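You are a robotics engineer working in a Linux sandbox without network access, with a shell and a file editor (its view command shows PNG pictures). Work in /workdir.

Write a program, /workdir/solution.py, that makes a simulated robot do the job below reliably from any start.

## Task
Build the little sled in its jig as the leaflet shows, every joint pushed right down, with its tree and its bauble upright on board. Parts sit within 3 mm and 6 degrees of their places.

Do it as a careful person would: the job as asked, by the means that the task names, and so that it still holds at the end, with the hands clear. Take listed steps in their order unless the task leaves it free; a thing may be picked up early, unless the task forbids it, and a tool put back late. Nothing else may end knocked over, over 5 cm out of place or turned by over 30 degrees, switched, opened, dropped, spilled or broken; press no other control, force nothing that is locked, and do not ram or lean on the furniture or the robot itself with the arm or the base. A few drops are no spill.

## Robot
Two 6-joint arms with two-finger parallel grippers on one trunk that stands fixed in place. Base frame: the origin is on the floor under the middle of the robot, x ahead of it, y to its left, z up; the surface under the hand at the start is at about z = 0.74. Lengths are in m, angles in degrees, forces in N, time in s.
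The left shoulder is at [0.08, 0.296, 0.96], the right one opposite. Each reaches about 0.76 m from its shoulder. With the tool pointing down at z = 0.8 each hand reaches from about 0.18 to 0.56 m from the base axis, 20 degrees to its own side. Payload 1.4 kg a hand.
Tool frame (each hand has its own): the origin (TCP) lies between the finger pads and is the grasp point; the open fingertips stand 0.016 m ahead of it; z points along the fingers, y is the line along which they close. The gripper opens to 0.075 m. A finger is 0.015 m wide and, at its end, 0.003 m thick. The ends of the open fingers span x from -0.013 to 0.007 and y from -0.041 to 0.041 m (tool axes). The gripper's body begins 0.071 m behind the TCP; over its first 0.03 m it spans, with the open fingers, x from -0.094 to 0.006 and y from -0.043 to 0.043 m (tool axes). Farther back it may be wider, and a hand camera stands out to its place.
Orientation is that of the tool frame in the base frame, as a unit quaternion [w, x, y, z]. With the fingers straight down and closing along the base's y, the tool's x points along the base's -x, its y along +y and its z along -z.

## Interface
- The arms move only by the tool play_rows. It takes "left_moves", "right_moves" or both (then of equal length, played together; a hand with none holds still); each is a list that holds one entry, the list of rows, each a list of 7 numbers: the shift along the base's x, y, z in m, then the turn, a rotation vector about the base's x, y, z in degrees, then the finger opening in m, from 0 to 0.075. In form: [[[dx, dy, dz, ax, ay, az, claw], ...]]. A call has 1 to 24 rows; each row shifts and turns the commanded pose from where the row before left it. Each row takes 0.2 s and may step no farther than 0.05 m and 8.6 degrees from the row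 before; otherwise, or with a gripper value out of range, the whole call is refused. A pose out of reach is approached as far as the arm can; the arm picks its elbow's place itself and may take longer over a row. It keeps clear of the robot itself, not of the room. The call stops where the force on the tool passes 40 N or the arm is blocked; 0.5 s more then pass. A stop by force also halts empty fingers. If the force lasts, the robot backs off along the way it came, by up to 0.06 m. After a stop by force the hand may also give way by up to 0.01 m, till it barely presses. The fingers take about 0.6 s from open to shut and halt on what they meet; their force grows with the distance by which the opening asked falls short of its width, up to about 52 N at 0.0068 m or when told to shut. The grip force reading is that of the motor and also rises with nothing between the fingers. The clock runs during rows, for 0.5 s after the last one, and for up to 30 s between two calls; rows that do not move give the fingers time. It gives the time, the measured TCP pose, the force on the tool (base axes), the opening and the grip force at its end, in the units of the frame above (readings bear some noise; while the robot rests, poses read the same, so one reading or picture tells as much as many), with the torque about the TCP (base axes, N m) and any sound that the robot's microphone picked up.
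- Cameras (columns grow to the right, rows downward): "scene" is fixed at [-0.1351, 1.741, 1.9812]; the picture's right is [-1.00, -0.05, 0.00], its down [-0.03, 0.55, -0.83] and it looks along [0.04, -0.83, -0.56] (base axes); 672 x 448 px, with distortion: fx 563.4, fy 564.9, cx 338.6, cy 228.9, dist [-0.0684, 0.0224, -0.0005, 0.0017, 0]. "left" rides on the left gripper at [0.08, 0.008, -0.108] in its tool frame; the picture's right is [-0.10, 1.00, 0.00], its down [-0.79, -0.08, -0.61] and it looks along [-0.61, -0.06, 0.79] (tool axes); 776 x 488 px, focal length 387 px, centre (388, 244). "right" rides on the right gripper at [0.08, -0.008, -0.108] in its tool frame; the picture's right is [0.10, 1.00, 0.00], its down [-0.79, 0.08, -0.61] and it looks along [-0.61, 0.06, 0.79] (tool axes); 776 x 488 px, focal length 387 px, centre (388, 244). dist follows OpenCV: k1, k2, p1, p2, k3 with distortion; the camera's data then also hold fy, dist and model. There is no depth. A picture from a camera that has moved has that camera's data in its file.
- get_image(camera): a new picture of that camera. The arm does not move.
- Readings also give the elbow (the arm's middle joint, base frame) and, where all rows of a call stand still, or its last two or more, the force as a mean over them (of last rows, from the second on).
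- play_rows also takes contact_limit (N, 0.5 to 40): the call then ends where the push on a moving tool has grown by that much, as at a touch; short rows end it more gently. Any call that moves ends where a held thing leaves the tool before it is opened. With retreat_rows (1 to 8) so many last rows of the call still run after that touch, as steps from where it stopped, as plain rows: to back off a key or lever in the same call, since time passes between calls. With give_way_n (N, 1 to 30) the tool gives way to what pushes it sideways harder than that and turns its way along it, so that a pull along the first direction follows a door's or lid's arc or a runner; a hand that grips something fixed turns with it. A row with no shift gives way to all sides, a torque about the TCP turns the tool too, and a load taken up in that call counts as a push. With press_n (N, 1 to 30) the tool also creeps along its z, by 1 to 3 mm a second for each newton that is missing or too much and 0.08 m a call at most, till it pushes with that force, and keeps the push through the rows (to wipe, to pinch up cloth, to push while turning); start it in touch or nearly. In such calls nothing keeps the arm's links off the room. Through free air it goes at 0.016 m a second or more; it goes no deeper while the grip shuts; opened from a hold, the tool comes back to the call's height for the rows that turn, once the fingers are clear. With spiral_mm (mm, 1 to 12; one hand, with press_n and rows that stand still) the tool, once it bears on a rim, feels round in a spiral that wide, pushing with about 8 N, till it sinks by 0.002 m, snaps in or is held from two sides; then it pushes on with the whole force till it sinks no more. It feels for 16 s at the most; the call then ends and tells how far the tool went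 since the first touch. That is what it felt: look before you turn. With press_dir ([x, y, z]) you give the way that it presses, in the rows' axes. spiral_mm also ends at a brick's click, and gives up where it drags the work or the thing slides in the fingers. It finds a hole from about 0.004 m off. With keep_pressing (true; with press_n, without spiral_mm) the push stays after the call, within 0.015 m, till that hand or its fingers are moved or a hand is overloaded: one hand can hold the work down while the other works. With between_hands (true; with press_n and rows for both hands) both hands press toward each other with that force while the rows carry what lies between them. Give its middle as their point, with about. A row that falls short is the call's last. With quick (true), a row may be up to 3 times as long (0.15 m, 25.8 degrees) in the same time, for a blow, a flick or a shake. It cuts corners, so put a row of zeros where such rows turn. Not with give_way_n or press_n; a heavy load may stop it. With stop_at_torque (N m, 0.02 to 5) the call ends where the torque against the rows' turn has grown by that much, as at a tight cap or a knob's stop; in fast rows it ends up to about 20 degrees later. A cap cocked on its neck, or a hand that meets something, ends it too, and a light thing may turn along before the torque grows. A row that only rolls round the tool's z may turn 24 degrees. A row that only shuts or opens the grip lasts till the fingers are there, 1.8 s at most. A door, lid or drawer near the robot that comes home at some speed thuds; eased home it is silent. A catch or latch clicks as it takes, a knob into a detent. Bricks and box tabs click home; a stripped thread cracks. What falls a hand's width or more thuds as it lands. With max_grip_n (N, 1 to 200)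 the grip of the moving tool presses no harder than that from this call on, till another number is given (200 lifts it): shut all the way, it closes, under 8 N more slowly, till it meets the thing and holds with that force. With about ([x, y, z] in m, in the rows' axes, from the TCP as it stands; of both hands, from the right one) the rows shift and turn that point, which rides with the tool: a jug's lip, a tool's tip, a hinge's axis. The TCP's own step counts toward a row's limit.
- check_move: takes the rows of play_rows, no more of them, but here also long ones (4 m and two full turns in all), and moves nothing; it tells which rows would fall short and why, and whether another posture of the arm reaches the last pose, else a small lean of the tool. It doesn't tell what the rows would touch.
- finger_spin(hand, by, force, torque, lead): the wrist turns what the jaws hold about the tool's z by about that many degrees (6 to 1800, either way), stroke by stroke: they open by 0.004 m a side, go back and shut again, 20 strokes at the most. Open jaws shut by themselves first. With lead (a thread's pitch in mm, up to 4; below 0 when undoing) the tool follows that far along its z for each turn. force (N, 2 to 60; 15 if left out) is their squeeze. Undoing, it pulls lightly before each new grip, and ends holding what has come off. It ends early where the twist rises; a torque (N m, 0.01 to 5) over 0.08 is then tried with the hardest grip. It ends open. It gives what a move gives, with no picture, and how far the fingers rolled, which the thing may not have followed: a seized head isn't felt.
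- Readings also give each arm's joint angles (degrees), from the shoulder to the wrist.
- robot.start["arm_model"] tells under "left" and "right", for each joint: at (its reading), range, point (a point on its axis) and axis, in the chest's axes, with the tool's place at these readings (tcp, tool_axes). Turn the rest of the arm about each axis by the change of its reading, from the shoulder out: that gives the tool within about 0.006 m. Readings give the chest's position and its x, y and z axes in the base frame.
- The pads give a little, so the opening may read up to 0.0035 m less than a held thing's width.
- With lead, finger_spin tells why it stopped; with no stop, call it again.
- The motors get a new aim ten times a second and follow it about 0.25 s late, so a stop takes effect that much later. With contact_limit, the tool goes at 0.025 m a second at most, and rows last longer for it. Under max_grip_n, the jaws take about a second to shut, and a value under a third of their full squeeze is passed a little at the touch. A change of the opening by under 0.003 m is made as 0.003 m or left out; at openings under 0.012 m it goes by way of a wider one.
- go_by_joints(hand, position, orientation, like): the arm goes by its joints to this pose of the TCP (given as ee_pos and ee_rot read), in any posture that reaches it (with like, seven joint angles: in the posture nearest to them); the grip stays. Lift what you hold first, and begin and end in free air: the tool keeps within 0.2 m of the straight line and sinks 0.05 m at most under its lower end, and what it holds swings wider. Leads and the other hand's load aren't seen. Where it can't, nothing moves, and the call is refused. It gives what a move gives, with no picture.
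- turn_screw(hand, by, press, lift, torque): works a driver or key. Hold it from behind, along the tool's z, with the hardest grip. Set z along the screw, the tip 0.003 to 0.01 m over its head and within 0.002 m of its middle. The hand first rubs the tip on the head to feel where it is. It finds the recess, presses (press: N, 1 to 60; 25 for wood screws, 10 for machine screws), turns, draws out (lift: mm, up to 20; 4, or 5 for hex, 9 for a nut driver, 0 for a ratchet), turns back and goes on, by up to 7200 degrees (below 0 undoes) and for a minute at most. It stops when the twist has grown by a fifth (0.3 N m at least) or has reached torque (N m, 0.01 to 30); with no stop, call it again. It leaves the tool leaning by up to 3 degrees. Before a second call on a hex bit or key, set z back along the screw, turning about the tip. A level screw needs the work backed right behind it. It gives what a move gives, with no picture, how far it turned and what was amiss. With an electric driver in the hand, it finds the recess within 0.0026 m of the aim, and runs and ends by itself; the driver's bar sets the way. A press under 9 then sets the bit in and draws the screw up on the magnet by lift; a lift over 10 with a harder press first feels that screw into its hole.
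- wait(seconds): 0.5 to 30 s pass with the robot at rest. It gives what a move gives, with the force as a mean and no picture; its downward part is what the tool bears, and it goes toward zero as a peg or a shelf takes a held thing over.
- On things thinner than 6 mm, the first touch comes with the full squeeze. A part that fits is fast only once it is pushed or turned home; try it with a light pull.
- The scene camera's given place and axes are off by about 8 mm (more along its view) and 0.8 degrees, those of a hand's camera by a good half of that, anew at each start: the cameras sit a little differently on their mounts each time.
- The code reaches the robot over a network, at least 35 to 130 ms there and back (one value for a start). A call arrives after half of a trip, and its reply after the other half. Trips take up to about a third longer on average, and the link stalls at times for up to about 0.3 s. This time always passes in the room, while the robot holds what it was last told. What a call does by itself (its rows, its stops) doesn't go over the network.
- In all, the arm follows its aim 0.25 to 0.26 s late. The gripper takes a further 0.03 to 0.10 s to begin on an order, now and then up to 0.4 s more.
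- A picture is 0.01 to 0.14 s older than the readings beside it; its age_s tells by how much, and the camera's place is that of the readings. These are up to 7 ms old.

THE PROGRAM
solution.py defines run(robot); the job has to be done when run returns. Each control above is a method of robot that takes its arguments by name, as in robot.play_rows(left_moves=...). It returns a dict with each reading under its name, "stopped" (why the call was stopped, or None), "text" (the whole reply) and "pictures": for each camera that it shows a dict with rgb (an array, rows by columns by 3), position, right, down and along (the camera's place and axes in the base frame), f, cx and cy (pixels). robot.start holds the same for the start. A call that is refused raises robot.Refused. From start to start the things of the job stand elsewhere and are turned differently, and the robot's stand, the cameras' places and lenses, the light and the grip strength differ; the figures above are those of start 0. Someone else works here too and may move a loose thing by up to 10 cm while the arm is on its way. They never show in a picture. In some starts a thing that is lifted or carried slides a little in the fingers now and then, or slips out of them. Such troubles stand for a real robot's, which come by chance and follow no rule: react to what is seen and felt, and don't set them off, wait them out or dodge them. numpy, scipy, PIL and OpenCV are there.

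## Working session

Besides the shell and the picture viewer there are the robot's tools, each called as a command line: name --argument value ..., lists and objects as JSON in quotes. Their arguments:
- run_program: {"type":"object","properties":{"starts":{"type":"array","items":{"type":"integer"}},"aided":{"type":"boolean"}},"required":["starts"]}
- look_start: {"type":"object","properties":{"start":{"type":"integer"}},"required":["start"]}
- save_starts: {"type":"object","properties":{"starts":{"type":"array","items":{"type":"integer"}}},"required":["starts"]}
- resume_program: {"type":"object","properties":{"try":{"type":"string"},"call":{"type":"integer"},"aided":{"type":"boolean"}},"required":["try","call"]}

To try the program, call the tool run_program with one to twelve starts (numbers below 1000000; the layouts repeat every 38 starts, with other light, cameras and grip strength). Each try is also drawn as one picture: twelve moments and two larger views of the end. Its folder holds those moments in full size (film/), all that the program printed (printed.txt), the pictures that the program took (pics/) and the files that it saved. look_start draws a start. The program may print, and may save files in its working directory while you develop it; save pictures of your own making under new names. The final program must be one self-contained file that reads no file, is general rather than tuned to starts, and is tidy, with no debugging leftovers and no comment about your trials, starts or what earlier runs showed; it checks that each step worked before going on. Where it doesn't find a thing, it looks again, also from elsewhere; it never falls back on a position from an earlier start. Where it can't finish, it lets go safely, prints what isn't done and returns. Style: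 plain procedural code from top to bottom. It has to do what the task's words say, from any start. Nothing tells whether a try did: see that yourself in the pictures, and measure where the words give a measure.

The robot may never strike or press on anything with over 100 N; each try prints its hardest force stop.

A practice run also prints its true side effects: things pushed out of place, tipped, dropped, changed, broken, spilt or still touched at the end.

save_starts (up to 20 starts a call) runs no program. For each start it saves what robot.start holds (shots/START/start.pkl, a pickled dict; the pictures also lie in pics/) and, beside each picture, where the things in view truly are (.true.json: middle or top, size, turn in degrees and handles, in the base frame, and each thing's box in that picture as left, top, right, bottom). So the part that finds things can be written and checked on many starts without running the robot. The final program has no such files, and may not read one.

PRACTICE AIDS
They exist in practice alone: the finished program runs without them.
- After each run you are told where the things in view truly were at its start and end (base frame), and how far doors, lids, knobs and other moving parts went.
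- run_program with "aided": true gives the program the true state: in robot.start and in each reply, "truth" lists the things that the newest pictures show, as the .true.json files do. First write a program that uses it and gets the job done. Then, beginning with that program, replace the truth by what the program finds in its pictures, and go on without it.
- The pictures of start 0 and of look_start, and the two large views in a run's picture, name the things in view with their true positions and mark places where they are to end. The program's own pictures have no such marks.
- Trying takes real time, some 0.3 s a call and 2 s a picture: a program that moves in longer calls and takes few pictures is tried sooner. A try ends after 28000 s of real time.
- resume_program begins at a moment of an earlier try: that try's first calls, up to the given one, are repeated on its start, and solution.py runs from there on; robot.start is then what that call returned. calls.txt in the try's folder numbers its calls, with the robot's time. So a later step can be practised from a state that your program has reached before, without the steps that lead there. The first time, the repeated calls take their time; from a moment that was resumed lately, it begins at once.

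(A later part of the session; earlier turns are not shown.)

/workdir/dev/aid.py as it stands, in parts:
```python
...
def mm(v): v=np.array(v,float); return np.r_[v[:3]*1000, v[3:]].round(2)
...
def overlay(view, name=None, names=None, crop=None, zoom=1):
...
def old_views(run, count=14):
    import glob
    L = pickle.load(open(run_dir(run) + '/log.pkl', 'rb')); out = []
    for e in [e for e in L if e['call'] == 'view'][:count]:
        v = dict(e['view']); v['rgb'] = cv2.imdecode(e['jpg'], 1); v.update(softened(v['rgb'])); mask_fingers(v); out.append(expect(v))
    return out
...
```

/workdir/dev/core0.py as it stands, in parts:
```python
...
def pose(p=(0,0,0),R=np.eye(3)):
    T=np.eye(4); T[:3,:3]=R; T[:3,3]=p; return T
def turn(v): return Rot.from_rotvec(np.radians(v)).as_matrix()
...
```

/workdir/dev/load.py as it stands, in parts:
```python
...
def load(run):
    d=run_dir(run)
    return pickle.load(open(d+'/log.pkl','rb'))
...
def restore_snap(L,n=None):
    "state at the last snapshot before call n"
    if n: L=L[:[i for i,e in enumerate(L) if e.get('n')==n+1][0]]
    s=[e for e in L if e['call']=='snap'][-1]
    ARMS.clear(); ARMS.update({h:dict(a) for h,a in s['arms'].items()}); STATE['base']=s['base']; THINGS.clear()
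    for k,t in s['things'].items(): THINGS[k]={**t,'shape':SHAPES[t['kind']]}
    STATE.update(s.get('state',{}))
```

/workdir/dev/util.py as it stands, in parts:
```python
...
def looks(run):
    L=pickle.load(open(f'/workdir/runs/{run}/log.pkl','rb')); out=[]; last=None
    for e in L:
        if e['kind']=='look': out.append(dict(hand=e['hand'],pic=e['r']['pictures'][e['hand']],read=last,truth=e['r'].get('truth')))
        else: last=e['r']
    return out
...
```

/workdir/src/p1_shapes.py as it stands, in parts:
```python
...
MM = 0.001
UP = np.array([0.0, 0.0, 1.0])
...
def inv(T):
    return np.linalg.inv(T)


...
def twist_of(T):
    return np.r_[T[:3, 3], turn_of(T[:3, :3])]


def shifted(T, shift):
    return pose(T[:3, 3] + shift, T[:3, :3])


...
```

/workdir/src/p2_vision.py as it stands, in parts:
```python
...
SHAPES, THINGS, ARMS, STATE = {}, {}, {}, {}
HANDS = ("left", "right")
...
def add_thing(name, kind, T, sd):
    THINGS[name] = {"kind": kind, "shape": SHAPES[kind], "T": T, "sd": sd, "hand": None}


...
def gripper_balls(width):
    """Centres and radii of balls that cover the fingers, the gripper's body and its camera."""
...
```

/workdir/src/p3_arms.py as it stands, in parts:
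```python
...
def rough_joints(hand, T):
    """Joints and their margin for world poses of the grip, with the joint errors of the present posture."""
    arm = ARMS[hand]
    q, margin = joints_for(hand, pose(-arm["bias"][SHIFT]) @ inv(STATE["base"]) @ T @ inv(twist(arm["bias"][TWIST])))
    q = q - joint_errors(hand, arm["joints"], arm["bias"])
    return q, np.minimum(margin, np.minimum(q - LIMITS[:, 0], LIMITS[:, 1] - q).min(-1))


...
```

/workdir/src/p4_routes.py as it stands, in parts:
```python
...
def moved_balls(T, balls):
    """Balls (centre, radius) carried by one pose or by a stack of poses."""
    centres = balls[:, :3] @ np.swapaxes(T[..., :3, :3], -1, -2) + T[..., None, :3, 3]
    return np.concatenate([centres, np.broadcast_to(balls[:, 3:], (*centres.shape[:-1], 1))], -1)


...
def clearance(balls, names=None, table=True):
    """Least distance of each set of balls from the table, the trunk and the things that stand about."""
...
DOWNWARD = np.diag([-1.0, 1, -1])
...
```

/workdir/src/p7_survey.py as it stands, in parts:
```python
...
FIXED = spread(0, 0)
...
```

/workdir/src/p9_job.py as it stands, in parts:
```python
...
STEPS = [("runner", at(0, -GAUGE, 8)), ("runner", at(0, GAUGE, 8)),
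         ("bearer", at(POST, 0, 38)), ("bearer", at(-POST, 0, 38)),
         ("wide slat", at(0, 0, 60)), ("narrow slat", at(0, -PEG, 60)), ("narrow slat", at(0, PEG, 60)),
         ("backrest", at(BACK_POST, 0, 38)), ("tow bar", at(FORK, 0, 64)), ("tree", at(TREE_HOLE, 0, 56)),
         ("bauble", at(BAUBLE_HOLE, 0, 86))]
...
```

```bash
cd /workdir; grep -v "play_rows$\|get_image$" runs/077_start1154/calls.txt runs/077_start1116/calls.txt | head; for s in 1154 1116; do echo == $s; awk '/ backrest plan/{p=1} / tow bar plan/{p=0} p' runs/077_start$s/notes.txt | grep -v "^[0-9]* \(pick\|width\)" | sed -E 's/(\] )\[[^]]*\] \[[^]]*\] (\[[^]]*\] [01]\.[0-9]+)/\1\2/' | cut -c1-150; done
```

```text
== 1154
490 backrest plan ('left', True, '22.3', '8') [69.0 1.0 104.3 -23.3 -7.8 87.0]
508 held backrest 0.78 [2.6 -0.1 8.5 -0.2 -8.1 -0.1]
513 over backrest 0.72 miss [1.6 0.2 0.2 -0.3 -0.8 -0.1]
515 over backrest 0.72 miss [0.4 0.0 3.2 -0.4 -0.5 -0.1]
519 down [0.7 0.2 23.8 0.1 -0.4 0.1] 4
520    feel [0.0 0.0 1.5] [1.3 0.8 24.2] [-0.1 -0.4 0.1] [-0.3 0.2 0.3] 0.71 
522    feel [0.0 0.0 1.5] [-3.4 4.7 14.9] [0.5 0.6 0.3] [-0.7 0.2 0.2] 0.73 
523    drive [0.0 0.0 0.0] 1 [-4.0 4.9 15.0] [0.3 0.5 0.2] [-0.8 0.2 0.2] 0.74 
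525    drive [0.5 -1.4 -2.0] 1 [-3.0 2.8 14.1] [-0.1 0.1 -0.1] [-0.5 0.0 0.3] 0.75 
527    drive [0.7 -1.4 -2.0] 1 [-2.9 2.6 14.1] [0.0 0.0 -0.1] [-0.3 -0.1 0.5] 0.75 
529    drive [1.3 -2.4 -3.5] 1 [-2.6 2.3 14.0] [-0.0 -0.0 0.0] [-0.2 -0.1 0.5] 0.76 
531    drive [2.0 -3.6 -5.2] 1 [-2.2 0.8 13.0] [0.4 -0.4 0.1] [-0.1 -0.2 0.4] 0.75 
533    drive [2.1 -2.0 -5.2] 1 [-1.9 1.2 12.9] [0.4 -0.5 0.2] [-0.1 -0.1 0.5] 0.76 
543    drive [2.8 -3.2 -7.1] 1 [-1.2 0.2 11.2] [0.4 -0.2 0.1] [0.0 -0.3 0.3] 0.78 
545    drive [2.4 -0.6 -7.1] 1 [-0.8 0.9 10.2] [0.7 -0.4 0.2] [0.2 0.0 0.3] 0.78 
555    drive [2.3 -1.1 -9.3] 1 [-0.4 1.2 9.6] [0.2 -0.6 -0.0] [0.6 0.5 0.4] 0.76 
557    drive [1.8 -0.4 -11.8] 3 [-0.4 1.6 8.6] [0.5 -0.7 0.2] [0.4 1.0 0.3] 0.75 
563 backrest poke left 45 3.84 0
567 found 0.86 [3.0 1.0 10.7 -1.1 -21.7 -0.2]
571 found 0.86 [3.2 1.1 10.8 -1.1 -21.8 -0.3]
573 found 0.86 [3.2 1.0 10.8 -1.1 -21.8 -0.3]
579 down [0.5 -0.6 1.8 -0.1 -0.3 -0.1] 6
582    poke [0.0 0.0 4.0] [-0.4 1.4 9.8] [-1.3 -21.8 -0.4] [0.5 1.3 -0.0] 0.87  [0.0 -0.9 2.0]
585    poke [0.8 -0.1 4.0] [0.1 1.6 9.6] [-0.9 -20.8 -0.3] [0.6 1.6 -0.1] 0.86  [0.0 -1.0 1.9]
588    poke [1.5 -0.2 5.8] [0.3 1.8 9.4] [-0.6 -19.2 -0.3] [0.6 1.8 -0.2] 0.90  [0.1 -0.9 1.9]
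591    poke [2.3 -0.3 7.8] [1.0 2.0 8.7] [-0.5 -15.7 -0.4] [0.7 1.9 -0.3] 0.92  [0.1 -0.3 1.9]
594    poke [2.9 -0.5 7.8] [1.8 2.3 8.8] [-0.4 -8.7 -0.6] [0.6 1.9 -0.3] 0.92  [0.0 -0.2 1.9]
597    poke [3.4 -0.6 7.8] [2.5 2.4 8.8] [-0.1 -1.8 -0.4] [0.5 1.8 -0.1] 0.91  [0.0 -0.2 1.9]
600    poke [2.7 -0.8 10.1] [2.4 2.3 8.7] [-0.1 -1.3 -0.3] [0.6 1.7 -0.1] 0.91  [-0.1 -0.3 1.8]
603    poke [2.0 -1.0 12.7] [2.4 2.3 8.7] [0.1 -1.2 -0.3] [0.6 1.7 -0.1] 0.91  [-0.0 -0.3 1.7]
606    poke [1.4 -1.2 15.6] [2.4 2.4 8.0] [0.5 -2.5 -0.1] [0.7 1.6 -0.1] 0.91  [0.0 -0.3 1.7]
609    poke [1.3 -2.3 19.0] [2.1 2.3 7.6] [0.6 -3.7 -0.0] [0.7 1.6 -0.1] 0.91  [0.2 -0.3 1.6]
612    poke [1.8 -3.4 22.9] [2.1 2.2 7.4] [0.7 -4.4 -0.1] [0.7 1.5 -0.1] 0.91  [0.2 -0.3 1.5]
615    poke [2.7 -4.4 26.0] [1.9 2.5 7.4] [1.5 -3.9 -0.2] [0.8 1.4 -0.2] 0.64  [1.1 -0.5 -0.2]
618    poke [3.3 -5.3 26.0] [1.1 0.6 4.1] [2.1 0.1 -0.1] [0.7 1.1 -0.1] 0.80  [0.6 -4.0 1.2]
624 found 0.95 [0.9 0.8 5.1 4.9 0.1 -0.3]
625 backrest poke left 45 3.84 25
629 found 0.94 [0.6 1.1 5.3 5.3 0.2 0.1]
634 found 0.95 [0.2 0.8 5.5 5.3 0.4 0.0]
637 found 0.95 [0.1 0.7 5.6 5.4 0.4 0.1]
642 down [2.6 -0.6 2.5 -0.2 -0.7 0.0] 5
645    poke [0.0 0.0 4.0] [0.2 -0.2 5.4] [5.2 -0.1 -0.1] [0.5 0.1 0.7] 0.93  [1.0 26.4 1.1]
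648    poke [-0.0 0.0 4.0] [0.2 -0.4 5.2] [5.5 -0.1 -0.0] [0.5 -0.1 0.7] 0.94  [1.0 26.4 1.1]
651    poke [-0.0 0.1 5.8] [0.2 -0.8 4.9] [5.4 0.3 -0.2] [0.5 -0.3 0.8] 0.92  [0.9 26.3 1.0]
654    poke [-0.1 0.4 7.8] [0.1 -1.0 4.6] [5.5 0.1 -0.1] [0.5 -0.5 1.0] 0.93  [1.0 26.3 1.1]
657    poke [-0.2 0.6 10.1] [0.1 -1.2 4.1] [5.4 -0.7 -0.1] [0.6 -0.6 1.3] 0.94  [0.9 26.3 1.0]
660    poke [0.0 1.0 12.7] [0.2 0.6 0.5] [0.9 -3.4 -0.1] [0.3 0.1 1.4] 0.91  [0.3 21.4 -0.3]
663    poke [0.8 0.6 12.7] [0.5 0.9 -0.4] [0.0 -1.0 -0.1] [0.4 0.6 1.3] 0.90  [0.2 21.2 -0.5]
666    poke [0.8 -0.1 19.5] [0.5 0.9 -0.7] [0.1 -0.6 -0.1] [0.4 0.6 1.1] 0.90  [0.2 21.2 -0.6]
671 found 0.92 [0.9 1.7 -0.7 -0.2 -2.0 0.0]
673 sled r2(-0.0 0.1 -0.0 -1.6 -0.1 0.0|0.9) r1(-0.2 0.1 0.1 -0.4 0.1 -0.0|0.8) b1(-0.1 1.3 0.0 -0.1 -0.1 0.1|0.8) b2(-0.0 1.2 0.1 -0.2 0.1 -0.2|0.8) 
== 1116
519 backrest plan ('left', True, '22.4', '8') [69.0 1.0 104.3 -23.3 -7.8 87.0]
539 held backrest 0.89 [0.3 -0.1 -1.4 -0.1 -0.9 0.1]
543 over backrest 0.87 miss [0.5 -0.4 -0.6 0.3 0.1 -0.3]
548 down [0.1 -0.9 16.5 -0.0 0.6 -0.0] 5
550    feel [0.0 0.0 1.5] [0.2 -0.2 17.3] [-0.1 0.6 0.1] [0.6 -0.5 0.5] 0.86 
552    drive [0.0 0.0 0.0] 1 [0.3 -0.4 17.3] [-0.0 0.6 -0.3] [0.5 -0.5 0.6] 0.87 
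555    drive [-0.1 0.0 -2.0] 1 [0.3 0.0 14.8] [-0.2 0.3 0.0] [0.5 -0.5 0.5] 0.87 
558    drive [-0.1 -0.0 -2.0] 1 [0.4 -0.0 14.8] [-0.1 0.3 -0.1] [0.6 -0.5 0.4] 0.86 
561    drive [-0.3 -0.0 -3.5] 1 [0.5 0.1 14.6] [-0.1 0.4 -0.2] [0.5 -0.2 0.4] 0.87 
564    drive [-0.5 0.0 -5.2] 1 [0.5 0.2 14.4] [-0.1 0.1 0.1] [0.7 0.1 0.2] 0.85 
567    drive [-0.8 -0.1 -7.1] 1 [0.5 0.5 14.1] [0.0 0.0 0.1] [0.7 0.4 0.2] 0.86 
570    drive [-1.2 -0.2 -9.3] 1 [0.5 0.9 13.5] [0.1 0.1 0.0] [0.7 0.7 0.1] 0.86 
573    drive [-1.5 -0.4 -11.8] 1 [0.1 1.9 9.6] [0.2 0.1 0.2] [0.8 2.2 -0.2] 0.83 
576    drive [-0.7 -0.8 -11.8] 1 [0.2 2.0 9.4] [0.3 0.3 0.2] [0.9 2.5 -0.5] 0.82 
579    drive [-0.7 -0.3 -14.6] 3 [-0.1 2.1 7.7] [0.2 0.2 0.0] [0.9 2.6 -0.5] 0.82 
587 backrest poke left 45 3.85 0
591 found 0.86 [2.9 1.8 9.2 -0.2 -20.5 -0.1]
597 found 0.88 [3.4 1.9 9.0 -0.2 -20.4 -0.3]
601 found 0.88 [3.4 1.9 9.0 -0.2 -20.4 -0.3]
610 down [1.1 0.1 2.5 -0.4 -0.8 0.1] 5
613    poke [0.0 0.0 4.0] [0.2 2.4 8.0] [-0.2 -21.0 -0.1] [0.5 2.4 0.3] 0.89  [-0.1 0.5 2.4]
616    poke [0.8 -0.5 4.0] [0.9 2.7 7.7] [0.4 -19.2 0.0] [0.9 2.9 0.1] 0.88  [0.0 0.1 2.4]
619    poke [1.5 -1.1 5.8] [1.2 2.9 7.7] [0.8 -17.4 0.1] [1.1 3.0 -0.0] 0.90  [0.2 0.2 2.4]
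622    poke [2.3 -1.8 7.8] [1.7 3.2 7.7] [1.1 -13.7 0.2] [1.4 3.2 0.2] 0.89  [0.5 0.2 2.2]
625    poke [2.9 -2.3 7.8] [2.2 3.3 7.9] [1.7 -8.0 0.0] [1.2 3.3 0.2] 0.91  [1.8 -1.6 2.5]
628    poke [3.4 -2.3 7.8] [1.7 3.3 7.7] [1.3 -7.0 -0.5] [0.8 3.0 -0.0] 0.89  [9.7 -7.5 -2.7]
633 found 0.89 [2.8 3.0 8.0 0.2 -8.0 -0.4]
634 backrest poke left 45 3.79 25
638 found 0.90 [2.9 3.3 7.6 0.2 -7.9 -0.5]
643 found 0.88 [2.9 3.0 8.0 0.5 -8.0 -0.5]
645 found 0.89 [2.9 2.9 8.0 0.6 -8.0 -0.5]
650 down [3.6 -0.2 2.7 -0.1 -0.9 0.2] 5
653    poke [0.0 0.0 4.0] [1.7 2.9 7.8] [-2.2 -7.4 1.5] [0.9 2.7 0.3] 0.90  [2.0 24.6 -1.3]
656    poke [0.8 -0.6 4.0] [1.6 2.7 7.8] [-1.8 -6.6 1.5] [0.7 2.4 0.4] 0.90  [3.1 22.7 -0.5]
659    poke [1.5 -1.2 5.8] [1.6 2.4 7.6] [-1.5 -4.1 1.5] [0.6 2.3 0.4] 0.90  [3.0 22.0 -0.5]
662    poke [1.8 -1.7 7.8] [1.6 2.1 7.7] [-1.2 -1.6 1.5] [0.7 2.0 0.5] 0.90  [2.9 21.3 -0.4]
665    poke [1.6 -2.1 10.1] [1.6 1.7 8.1] [-0.8 -0.1 1.5] [0.6 1.5 0.8] 0.91  [2.9 21.2 -0.4]
668    poke [1.1 -2.4 12.7] [1.5 1.5 8.0] [-0.9 -1.5 1.6] [0.6 1.3 0.8] 0.90  [3.0 21.2 -0.5]
671    poke [1.1 -2.7 15.6] [1.4 1.3 8.1] [-1.1 -2.0 1.5] [0.7 1.1 0.9] 0.90  [2.9 21.2 -0.5]
674    poke [1.3 -2.9 19.0] [1.4 1.1 7.8] [-1.4 -2.2 1.4] [0.7 0.9 1.0] 0.90  [3.0 21.2 -0.7]
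677    poke [1.7 -3.1 22.9] [1.5 1.3 7.4] [-1.6 -2.6 1.5] [0.7 1.0 0.9] 0.90  [3.0 21.2 -0.8]
680    poke [2.1 -3.4 26.0] [1.6 1.5 6.8] [-2.4 -2.4 1.5] [0.7 1.2 0.9] 0.89  [3.1 21.1 -1.1]
683    poke [2.4 -3.9 26.0] [1.6 1.4 6.8] [-2.4 -1.7 1.4] [0.7 1.1 1.0] 0.89  [3.0 21.0 -1.1]
686    poke [2.3 -4.2 26.0] [1.6 1.5 6.6] [-2.7 -1.4 1.5] [0.7 1.1 0.9] 0.89  [3.0 21.1 -1.3]
689    poke [2.1 -4.5 26.0] [1.8 1.9 6.4] [-2.5 -1.4 1.2] [0.7 1.1 0.9] 0.63  [4.8 18.9 -2.8]
694 found 0.89 [1.8 1.8 6.7 -3.4 0.1 1.5]
695 backrest poke left 45 4.21 -9.76
698 found 0.89 [1.6 1.5 6.8 -3.5 0.3 1.4]
702 found 0.90 [1.4 1.7 6.6 -3.6 0.6 1.4]
705 found 0.90 [1.3 1.5 6.6 -3.7 0.6 1.4]
712 down [2.1 -2.0 3.0 -0.6 -1.0 -0.2] 5
715    poke [0.0 0.0 4.0] [1.2 2.2 6.5] [-4.0 -0.3 1.5] [0.2 2.2 0.4] 0.89  [-0.9 -10.8 2.4]
718    poke [-0.1 -0.5 4.0] [1.1 2.4 6.1] [-4.4 -1.0 1.5] [0.2 2.6 0.3] 0.89  [-0.9 -10.8 2.4]
721    poke [-0.1 -1.0 5.8] [1.2 2.6 5.9] [-4.6 -0.8 1.5] [0.2 2.8 0.3] 0.90  [-1.0 -10.8 2.4]
724    poke [-0.1 -1.6 7.8] [1.0 2.5 5.9] [-4.7 -1.6 1.5] [0.2 3.0 0.2] 0.89  [-0.9 -10.8 2.4]
727    poke [0.0 -2.2 10.1] [0.9 2.3 5.8] [-4.7 -2.0 1.4] [0.2 3.1 0.1] 0.89  [-0.9 -10.8 2.3]
730    poke [0.3 -2.7 12.7] [0.8 2.3 5.5] [-4.5 -2.1 1.1] [0.3 3.2 0.2] 0.89  [-0.9 -10.7 2.2]
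733    poke [0.7 -3.3 15.6] [0.2 2.3 4.6] [-3.5 -2.2 0.2] [0.4 3.4 0.1] 0.88  [-1.0 -10.8 1.9]
736    poke [1.2 -3.8 15.6] [0.3 2.3 4.4] [-3.5 -1.8 0.1] [0.5 3.2 0.2] 0.88  [-1.0 -10.7 1.9]
739    poke [1.5 -4.4 19.0] [-0.1 1.2 0.5] [0.8 -3.4 -0.4] [0.6 3.0 0.5] 0.64  [1.3 -12.3 -0.4]
745 found 0.88 [1.4 1.3 0.2 1.5 0.2 -1.1]
746 backrest poke left 45 3.83 25
749 found 0.90 [0.7 2.1 0.3 1.7 0.5 -0.0]
755 found 0.90 [0.4 1.9 0.3 1.6 0.8 -0.1]
758 found 0.91 [0.3 1.7 0.3 1.7 0.8 -0.1]
762 down [0.0 0.2 4.8 -0.2 -0.1 -0.1] 3
765    poke [0.0 0.0 4.0] [0.4 1.9 -0.3] [0.8 -0.0 -0.1] [0.5 1.9 1.0] 0.89  [-1.4 26.1 -0.4]
768    poke [-0.0 -0.4 4.0] [0.5 1.8 -0.4] [0.9 0.2 -0.2] [0.6 1.9 0.9] 0.89  [-1.3 26.0 -0.5]
771    poke [-0.1 -0.8 5.8] [0.5 1.6 -0.4] [0.8 0.1 -0.2] [0.6 1.7 0.8] 0.89  [-1.4 25.9 -0.6]
774    poke [-0.2 -1.1 7.8] [0.5 1.6 -0.5] [0.8 -0.0 -0.2] [0.7 1.6 0.8] 0.89  [-1.4 25.8 -0.7]
777    poke [-0.3 -1.5 10.1] [0.3 1.3 -0.4] [0.6 -0.7 -0.2] [0.7 1.4 0.9] 0.88  [-1.5 25.7 -0.8]
780    poke [-0.1 -1.7 12.7] [0.1 1.0 -0.3] [0.3 -1.5 -0.1] [0.8 2.0 0.6] 0.89  [-1.5 25.6 -0.9]
783    poke [0.4 -2.0 19.5] [0.1 0.6 0.0] [0.4 -2.0 -0.2] [1.0 4.0 -0.7] 0.89  [-1.2 25.5 -1.1]
788 found 0.91 [0.7 1.7 -0.4 -0.1 -2.1 0.1]
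790 sled r2(-0.0 0.0 -0.1 -2.2 -0.1 0.0|0.9) r1(-0.1 0.1 -0.0 -1.2 -0.0 0.0|0.9) b1(-0.1 1.4 0.1 -0.1 0.1 0.0|0.8) b2(0.0 1.1 0.0 0.4 0.4 -0.3|0.7) wt
790 FAULT [] ['wide slat', 'narrow slat 1', 'narrow slat 2']
796 sled r2(0.1 -0.0 -0.2 -2.1 -0.1 0.0|0.9) r1(0.0 0.1 -0.3 -1.5 -0.1 -0.1|0.9) b1(-0.1 1.3 -0.1 -0.1 0.4 0.1|0.7) b2(-0.1 1.4 1.1 -1.2 1.2 -0.1|0.8)
796 FAULT [] ['narrow slat 1']
796 narrow slat 1 again ('left', '3.4')
811    drive [0.0 0.0 0.0] 1 [-0.1 0.9 2.1] [-0.8 0.2 -0.3] [-0.1 0.9 -0.1] 0.80 
814    drive [0.1 -0.2 -2.0] 1 [0.3 0.4 0.1] [-0.2 0.3 -0.2] [-0.0 0.5 0.1] 0.80 
817    drive [0.2 -0.4 -5.6] 1 [0.4 0.2 -0.3] [-0.1 0.1 -0.2] [0.0 0.3 0.1] 0.80 
829 sled r2(0.1 -0.1 -0.1 -1.0 -0.0 0.0|0.9) r1(0.1 0.1 -0.2 -0.1 -0.0 -0.0|0.9) b1(0.2 0.4 0.5 0.7 0.5 -0.3|0.8) b2(0.2 0.5 0.2 -0.1 0.9 -0.1|0.8) wt
```

```bash
cd /workdir; sed -n 609,625p runs/077_start1154/calls.txt | tr '\n' ';'; echo; sed -n '686,695p;736,745p' runs/077_start1116/calls.txt | tr '\n' ';'; cp solution.py /tmp/sol_dev.py; cat > solution.py <<'EOF'
def run(robot):
    print(robot.start["stopped"]); print(robot.start["text"][:1500])
    print(robot.wait(seconds=1)["text"][:700])
EOF
```

```text
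609 684.9 s get_image;610 686.6 s play_rows;611 686.7 s get_image;612 686.9 s get_image;613 688.4 s play_rows;614 688.6 s get_image;615 688.7 s get_image;616 690.2 s play_rows;617 690.4 s get_image;618 690.6 s get_image;619 691.9 s play_rows;620 693.3 s play_rows;621 694.4 s play_rows;622 695.8 s play_rows;623 695.9 s get_image;624 696.1 s get_image;625 697.5 s play_rows;
686 713.4 s get_image;687 714.9 s play_rows;688 715.0 s get_image;689 715.1 s get_image;690 720.4 s play_rows;691 721.4 s play_rows;692 723.0 s play_rows;693 723.1 s get_image;694 723.3 s get_image;695 724.5 s play_rows;736 751.9 s get_image;737 753.6 s play_rows;738 753.6 s get_image;739 753.8 s get_image;740 755.7 s play_rows;741 757.1 s play_rows;742 758.1 s play_rows;743 759.5 s play_rows;744 759.6 s get_image;745 759.7 s get_image;
```

resume_program --try "077_start1154" --call 619

```text
start 1154: the program ran to its end; ended at 694 s after 1 calls; force stops 1, the hardest at 97 N; side effects: sledge bearer is still touched; sledge slat is still touched; picture: runs/078_start1154/film.png
truly, at the start (base frame, m): sled runner middle [0.555, 0.232, 0.778], turned -87.0 degrees; sled runner middle [0.557, 0.187, 0.778], turned -87.0 degrees; cross bearer middle [0.365, 0.303, 0.756], turned 104.0 degrees; cross bearer middle [0.39, 0.111, 0.756], turned -158.0 degrees; backrest middle [0.626, 0.318, 0.784], turned -87.0 degrees; narrow slat middle [0.425, -0.08, 0.756], turned -86.0 degrees; narrow slat middle [0.434, -0.2, 0.756], turned -86.0 degrees; wide slat middle [0.429, -0.14, 0.756], turned -86.0 degrees; tow bar middle [0.691, -0.187, 0.748], turned 94.0 degrees; small bauble middle [0.623, 0.002, 0.786], turned 16.0 degrees; mini yarn tree middle [0.517, -0.267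, 0.777], turned -15.0 degrees; green mailer left front ear middle [0.405, -0.463, 0.741], turned to -0.0 degrees (shut 90.0, open 0.0); green mailer front wall middle [0.403, -0.58, 0.741], turned to -0.0 degrees (shut 90.0, open 0.0); green mailer left outer wall middle [0.475, -0.445, 0.741], turned to -0.0 degrees (shut 90.0, open 0.0); green mailer left wall top middle [0.475, -0.41, 0.741], turned to -0.0 degrees (shut 90.0, open 0.0); green mailer left inner wall middle [0.475, -0.376, 0.741], turned to -0.0 degrees (shut 90.0, open 0.0)
truly, at the end (base frame, m): sled runner middle [0.557, 0.12, 0.782], turned -90.0 degrees; sled runner middle [0.557, 0.04, 0.782], turned -90.0 degrees; cross bearer middle [0.518, 0.08, 0.794], turned 90.0 degrees; cross bearer middle [0.623, 0.08, 0.794], turned -90.0 degrees; backrest middle [0.66, 0.076, 0.824], turned -90.0 degrees; narrow slat middle [0.57, 0.038, 0.804], turned -90.0 degrees; narrow slat middle [0.57, 0.122, 0.804], turned -90.0 degrees; wide slat middle [0.57, 0.08, 0.803], turned -90.0 degrees; tow bar middle [0.691, -0.187, 0.748], turned 94.0 degrees; small bauble middle [0.618, -0.05, 0.787], turned 90.0 degrees; ornament rack middle [0.617, -0.076, 0.748], turned -101.0 degrees; leaflet middle [0.84, 0.129, 0.873], turned -101.0 degrees; slotted rack middle [0.563, 0.273, 0.745], turned -87.0 degrees; slat rest middle [0.429, -0.14, 0.746], turned -86.0 degrees; green mailer left inner wall middle [0.475, -0.376, 0.741], turned to -0.0 degrees (shut 90.0, open 0.0); green mailer left outer wall middle [0.475, -0.445, 0.741], turned to -0.0 degrees (shut 90.0, open 0.0)
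truly, parts that move: green mailer left front ear turns from 90 (shut) to 0 (open) degrees: -0 at the start, -0 to -0 on the way, -0 at the end; green mailer front wall turns from 90 (shut) to 0 (open) degrees: -0 at the start, -0 to -0 on the way, -0 at the end; green mailer left outer wall turns from 90 (shut) to 0 (open) degrees: -0 at the start, -0 to -0 on the way, -0 at the end; green mailer left wall top turns from 90 (shut) to 0 (open) degrees: -0 at the start, -0 to -0 on the way, -0 at the end; green mailer left inner wall turns from 90 (shut) to 0 (open) degrees: -0 at the start, -0 to -0 on the way, -0 at the end; green mailer left back ear turns from 90 (shut) to 0 (open) degrees: 0 at the start, 0 to 0 on the way, 0 at the end
stopped in row 1 (left hand): the force on the tool passed its limit at 97 N (the readings are from after the stop); the commanded pose is now the measured one
time_s: 691.9
left_ee_pos: [0.6211, 0.042, 0.83]
left_ee_rot: [0.33, 0.137, 0.929, -0.102]
left_contact_force: [-1.9, 0.8, 0.9]
left_torque: [-0.01, -0.07, 0.04]
left_width: 0.0
left_finger_force: 37.5
left_joint angles: [23.9, 59.8, 0.0, 55.8, 24.0, 88.9, 7.4]
left_elbow: [0.2869, 0.1998, 1.0931]
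right_ee_pos: [0.5234, -0.1264, 1.0024]
right_ee_rot: [0.298, -0.46, 0.821, 0.161]
right_contact_force: [0.9, 0.3, -0.4]
right_torque: [0.0, 0.03, -0.01]
right_width: 0.0307
right_finger_force: 0.2
right_joint angles: [14.9, 29.6, 0.0, 66.9, 52.3, 64.4, -36.4]
right_elbow: [0.2049, -0.2609, 1.1898]
left joints allow a turn about the tool's z of: [120.0, -110.0]
chest position: [-0.0, -0.0, 0.96]
chest axes: [[1.0, 0.0, 0.0001], [0.0, 1.0, 0.0], [-0.0001, 0.0, 1.0]]
stops so far: 1, the hardest at 97 N
stopped in row 1 (left hand): the force on the tool passed its limit at 97 N (the readings are from after the stop); the commanded pose is now the measured one
time_s: 693.5
left_ee_pos: [0.62, 0.0429, 0.8287]
left_ee_rot: [0.327, 0.137, 0.93, -0.1]
left_contact_force: [-0.1, 0.5, 1.9]
left_mean force: [-0.13, 0.1, 1.45]
left_torque: [-0.06, -0.03, 0.02]
left_width: 0.0
left_finger_force: 0.1
left_joint angles: [23.8, 59.9, 0.0, 55.7, 24.4, 89.0, 7.4]
left_elbow: [0.2871, 0.2001, 1.0919]
right_ee_pos: [0.5234, -0.1262, 1.0023]
right_ee_rot: [0.298, -0.461, 0.82, 0.162]
right_contact_force: [0.1, -0.3, 0.2]
right_mean force: [0.24, 0.26, 0.01]
right_torque: [-0.01, -0.01, -0.01]
right_width: 0.0307
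right_finger_force: 0.0
right_joint angles: [15.0, 29.6, 0.0, 66.9, 52.3, 64.4, -36.4]
right_elbow: [0.2049, -0.2609, 1.1898]
chest position: [-0.0, -0.0
```

```bash
cd /workdir; cp /tmp/sol_dev.py solution.py; grep -n "def gripper_balls" -B1 -A22 src/p*.py | cut -d- -f3- | cut -c1-150; grep -n "def finger_shape" -A14 src/p*.py | cut -d- -f3- | cut -c1-150; cat > /tmp/a3.py <<'EOF'
exec(open('/workdir/dev/load.py').read())
L=load((77,1019)); restore_snap(L,520)
STATE['base']=inv(pose((0.570,0.081,0.74)))
for h in HANDS: ARMS[h]['bias']=ARMS[h]['bias']*0
for n in ('leaflet','rack','slat rest','ornament rack','bauble'): THINGS.pop(n,None)
add_thing('tow bar','tow bar',dict(STEPS)['tow bar'],FIXED); add_thing('tree','tree',dict(STEPS)['tree'],FIXED)
for v in ([11.8,0,91.7,0,-55,0],[12.8,-2.6,92.4,8.7,-49.5,18.7]):
    G=pose(np.array(v[:3])*MM,turn(*v[3:]))@pose(R=DOWNWARD)
    for dz in (0,-3,-6):
        g=shifted(G,UP*dz*MM)
        print(dz,round(rough_joints('right',g)[1]),{w:min((round(clearance(moved_balls(g,gripper_balls(w*MM)),[n])/MM,1),n) for n in THINGS) for w in (44,57)})
EOF
python3 /tmp/a3.py
```

```text
src/p2_vision.py:48:def gripper_balls(width):
    """Centres and radii of balls that cover the fingers, the gripper's body and its camera."""
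    balls = []
    for z in (14.5, 11, 7, 2, -3, -9, -16, -24, -33, -43, -54):
        r = np.interp(-z, -FINGER_Z, FINGER_THICKNESS) / 2
        back = finger_back(z) + 0.4 * r - 2
        for x in np.linspace(7 - r, back, int((7 - r - back) / max(r * 1.3, 3.5)) + 2):
            balls += [(x, s * (width / MM / 2 + r), z, r) for s in (-1, 1)]
    reach = max(33, width / MM / 2 + 20)
    balls += [(x, y, z, 12) for x in np.linspace(-84, -4, 6) for y in np.linspace(-reach, reach, 7) for z in (-76, -92)]
    balls += [(-44, 0, z, 36) for z in (-115, -140, -165, -190)]
    balls += [(x, 0, -118, 9) for x in range(0, 80, 12)] + [(86, y, -117, 17) for y in (-16, 0, 16)]
    return np.array(balls) * MM


# ---------------------------------------------------------------- pictures

def pixels(view, points):
    return points[..., :2] / points[..., 2:].clip(0.005) * view["f"] + view["centre"]


def camera_of(view):
    """World pose of the camera; the view follows its arm's pose while that arm has not moved."""
src/p2_vision.py:34:def finger_shape(width):
    """The fingers' edges that the hand's own camera sees against the background."""
    rows = []
    for s in (-1, 1):
        y, inward = s * width / MM / 2, np.array([0, -s, 0])
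        rows += edge_rows((5, y, 16), (-5, y, 16), inward, UP, RIDGE, BLACK, BLACK, 1)
        rows += edge_rows((-5, y, 16), (finger_back(-4), y, -4), inward, (-0.73, 0, 0.68), RIDGE, BLACK, BLACK, 1)
        outer = np.c_[np.full(8, 5), y + s * FINGER_THICKNESS[:8], FINGER_Z[:8]]
        for a, b in zip(outer, outer[1:]):
            rows += edge_rows(a, b, (1, 0, 0), -inward, RIDGE, BLACK, BLACK, 1)
        rows += edge_rows((5, y, 16), outer[0], (1, 0, 0), UP, RIDGE, BLACK, BLACK, 0.5)
    return make_shape(rows)


def gripper_balls(width):
0 23 {44: (np.float64(3.1), 'tow bar'), 57: (np.float64(3.1), 'tow bar')}
-3 23 {44: (np.float64(0.7), 'tow bar'), 57: (np.float64(0.7), 'tow bar')}
-6 23 {44: (np.float64(-1.5), 'tow bar'), 57: (np.float64(-1.5), 'tow bar')}
0 29 {44: (np.float64(-0.2), 'tree'), 57: (np.float64(6.0), 'tree')}
-3 30 {44: (np.float64(-0.3), 'tree'), 57: (np.float64(4.1), 'tree')}
-6 30 {44: (np.float64(-1.4), 'tree'), 57: (np.float64(2.4), 'tree')}
```

```bash
cd /workdir; cat > /tmp/a4.py <<'EOF'
exec(open('/workdir/dev/load.py').read())
L=load((77,1019)); restore_snap(L,36)
print(mm(twist_of(THINGS['leaflet']['T'])))
views=old_views((77,1019))
ims=[cv2.resize(np.ascontiguousarray(cv2.dilate(np.ascontiguousarray(overlay(v,names=['leaflet','jig'])),np.ones((2,2)))),None,fx=.66,fy=.66,interpolation=cv2.INTER_AREA) for v in [views[1]]+views[8:13]]
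cv2.imwrite('/tmp/v.jpg',np.vstack([np.hstack(ims[i:i+3]) for i in (0,3)]))
EOF
python3 /tmp/a4.py
```

```text
[185.61 -32.51  -0.1    0.14   0.29  -5.81]
```

View /tmp/v.jpg

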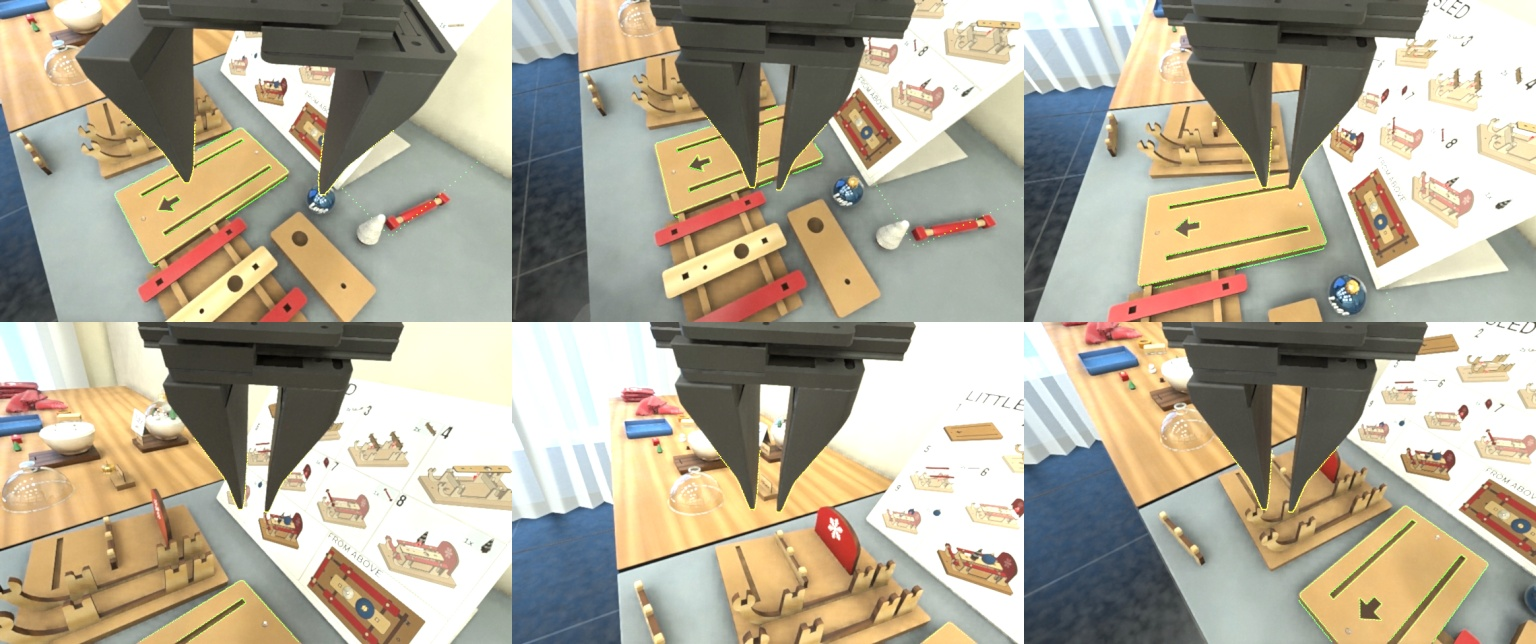

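```bash
cd /workdir; ls runs/*/log.pkl | wc -l; ls runs/*/log.pkl | sed 's/runs\///; s/\/log.pkl//; s/_start/:/' | tr '\n' ' '; echo; cat dev/cache.py | head -30; ls /tmp/*.pkl /tmp/cache* 2>/dev/null | head; grep -n "^def fit" -A62 src/p2_vision.py | grep -v "^--" | cut -d- -f2- | head -90
```

```text
76
004:0 005:11 006:11 007:2 008:11 009:11 011:11 014:0 014:10 014:13 014:14 014:19 014:25 014:3 014:31 014:34 014:7 016:11 016:3 017:3 018:3 019:3 020:3 021:3 022:3 023:3 024:3 025:3 026:3 027:3 028:3 029:3 030:3 031:11 031:2 032:11 033:2 035:11 036:11 037:11 038:11 040:0 041:11 042:11 043:15 044:0 045:0 046:0 047:8 049:38 050:77 050:85 050:88 050:89 050:91 050:93 052:126 053:123 056:171 057:172 058:168 059:172 060:153 061:168 062:153 064:182 065:178 066:176 067:182 068:178 072:1002 073:1002 074:1019 075:1078 076:1078 077:1019 
exec(open('/workdir/dev/t10.py').read().split("if __name__")[0])
import os
def cached(s):
    f=f'/tmp/cal{s}.pkl'; THINGS.clear()
    if not os.path.exists(f):
        V=survey_views(s)
        for h in HANDS: fit_camera_mount(h,[v for v in V if v['hand']==h][::2])
        S=[(v,grip_by_jig(expect(v))) for v in V]; S=[x for x in S if x[1] is not None]
        calibrate(S); learn_from(V,['jig'])
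        for v in V: v.pop('colours'); v.pop('edges')
        pickle.dump((V,dict(ARMS),STATE['base']),open(f,'wb'))
    V,A,STATE['base']=pickle.load(open(f,'rb')); ARMS.update(A); add_thing('jig','jig',at(),FIXED)
    for v in V: study(v)
    return V
def report(s):
    pairs=[]; miss=[]; B=STATE['base']
    TP=truth_poses(layout(s)); C=lambda t:np.array(KIND[t['name']][1])*MM
    for it in range(3):
        pairs=[]
        for k,T,t in TP:
            c=apply(B,t['centre']); e=[apply(x['T'],C(t)) for x in THINGS.values() if x['kind']==k]
            pairs.append((k,c,min(e,key=lambda p:norm(p-c)) if e else None))
        ok=[(c,p) for k,c,p in pairs if p is not None and norm(p-c)<(.06,.02,.008)[it] and k not in('tree','bauble')]
        a,b=np.array(ok).transpose(1,0,2); ma,mb=a.mean(0),b.mean(0)
        w=np.degrees(np.arctan2(np.cross(a-ma,b-mb)[:,2].sum(),((a-ma)*(b-mb))[:,:2].sum())); R=turn(z=w); B=pose((mb-R@ma)*(1,1,0),R)@B
    np.save(f'/workdir/dev/jig{s}.npy',inv(B))
    return 'base err %s jig %s'%(mm(gap(inv(B),inv(STATE['base'])))[[0,1,5]].round(1),mm(twist_of(inv(B)))[[0,1,5]].round()),['%s %s'%(k,None if p is None else ((p-c)*1000).round().astype(int).tolist()) for k,c,p in pairs if p is None or norm(p-c)>.003]
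if __name__=='__main__':
    for s in map(int,sys.argv[1:]): cached(s)
/tmp/aims.pkl
/tmp/ev.pkl
/tmp/found0.pkl
/tmp/found10.pkl
/tmp/found13.pkl
/tmp/found14.pkl
/tmp/found19.pkl
/tmp/found25.pkl
/tmp/found3.pkl
/tmp/found31.pkl
179:def fit_camera_mount(hand, views):
    """Places the camera on its gripper from the outline of the fingers."""
    arm, so_far, prior = ARMS[hand], np.zeros(6), np.diag(spread(4, 0.4) ** -2)
    for reach, widths in WIDE[:1] + WIDE:
        rows, peaks, T = [], [], inv(arm["camera"])
        for view in views:
            P, normal, brighter = visible_edges(view, finger_shape(view["width"]), T, masked=False)
            rows.append(-pixel_rows(view, P, normal, np.eye(4)))
            peaks.append(edge_peaks(view["smooth"], pixels(view, P), normal, brighter, reach))
        step, inlier, _ = solve_edges(np.vstack(rows), *np.concatenate(peaks, 1), prior, so_far, widths)
        arm["camera"], so_far = arm["camera"] @ twist(step), so_far + step
    for view in views:
        mask_fingers(view)
    return inlier.mean()


def edges_in_sight(view, name, places, grips):
    """The edge points of a thing that neither other things nor the other gripper hide."""
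    to_camera, other = inv(camera_of(view)), other_than(view["hand"])
    scene = {n: (THINGS[n]["shape"], to_camera @ T) for n, T in places.items()}
    P, normal, brighter = visible_edges(view, *scene[name], [scene[n] for n in scene if n != name])
    k = ~behind_gripper(other, to_camera @ grips.get(other, view["other"]), P)
    return P[k], normal[k], brighter[k]


204:def fit(views, names, stages=NEAR):
    """Moves the views and the named things, within their uncertainties, till the edges match the
    pictures. Returns for each thing the share of its edge points that match, and their number."""
    column = [slice(6 * i, 6 * i + 6) for i in range(len(views) + len(names))]
    of_thing, of_hand = dict(zip(names, column[len(views):])), {v["hand"]: c for v, c in zip(views, column)}
    prior = block_diag(*[inv(view["prior"]) for view in views], *[np.diag(THINGS[name]["sd"] ** -2) for name in names])
    so_far, result = np.zeros(len(prior)), {name: (0.0, 0) for name in names}
    for reach, widths in stages:
        rows, peaks, owners = [], [], []
        grips = {view["hand"]: view["T"] for view in views if view["joints"] is ARMS[view["hand"]]["joints"]}
        places = {name: grips.get(t["hand"], ARMS[t["hand"]]["T"]) @ t["in_hand"] if t["hand"] else t["T"]
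                  for name, t in THINGS.items()}
        for (view, of_view), name in product(zip(views, column), names):
            P, normal, brighter = edges_in_sight(view, name, places, grips if view["hand"] in grips else {})
            if len(P) < 5:
                continue
            holder, to_camera, J = THINGS[name]["hand"], inv(camera_of(view)), np.zeros((len(P), len(prior)))
            frame = places[name] @ inv(THINGS[name]["in_hand"]) if holder else pose(places[name][:3, 3])
            J[:, of_thing[name]] = pixel_rows(view, P, normal, to_camera @ frame)
            if holder in of_hand:
                J[:, of_hand[holder]] = J[:, of_thing[name]]
            J[:, of_view] -= pixel_rows(view, P, normal, to_camera @ view["T"])
            rows.append(J)
            picture = view["plain" if name == "tree" else "smooth"]
            peaks.append(edge_peaks(picture, pixels(view, P), normal, brighter, reach))
            owners += [name] * len(P)
        if not rows:
            return result
        step, inlier, information = solve_edges(np.vstack(rows), *np.concatenate(peaks, 1), prior, so_far, widths)
        so_far += step
        for view, of_view in zip(views, column):
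            view["T"] = view["T"] @ twist(step[of_view])
        for name in names:
            thing, move = THINGS[name], twist(step[of_thing[name]])
            if thing["hand"]:
                thing["in_hand"] = move @ thing["in_hand"]
            else:
                thing["T"] = pose(thing["T"][:3, 3]) @ move @ pose(R=thing["T"][:3, :3])
    covariance = inv(information + prior)
    for view, of_view in zip(views, column):
        view["covariance"] = covariance[of_view, of_view]
    for name in names:
        mine = inlier[np.array(owners) == name]
        result[name] = (mine.mean() if len(mine) else 0.0, len(mine))
    return result


def behind_gripper(hand, T, points):
    """Which points (camera frame) the gripper at T hides."""
    balls = gripper_balls(ARMS[hand]["width"])
    centres, distance = apply(T, balls[:, :3]), norm(points)[:, None]
    along = np.clip(unit(points) @ centres.T, 0, distance)
    miss = (centres ** 2).sum(1) - 2 * along * (unit(points) @ centres.T) + along ** 2
    return (miss < (balls[:, 3] + 1.2 * MM) ** 2).any(1)
```

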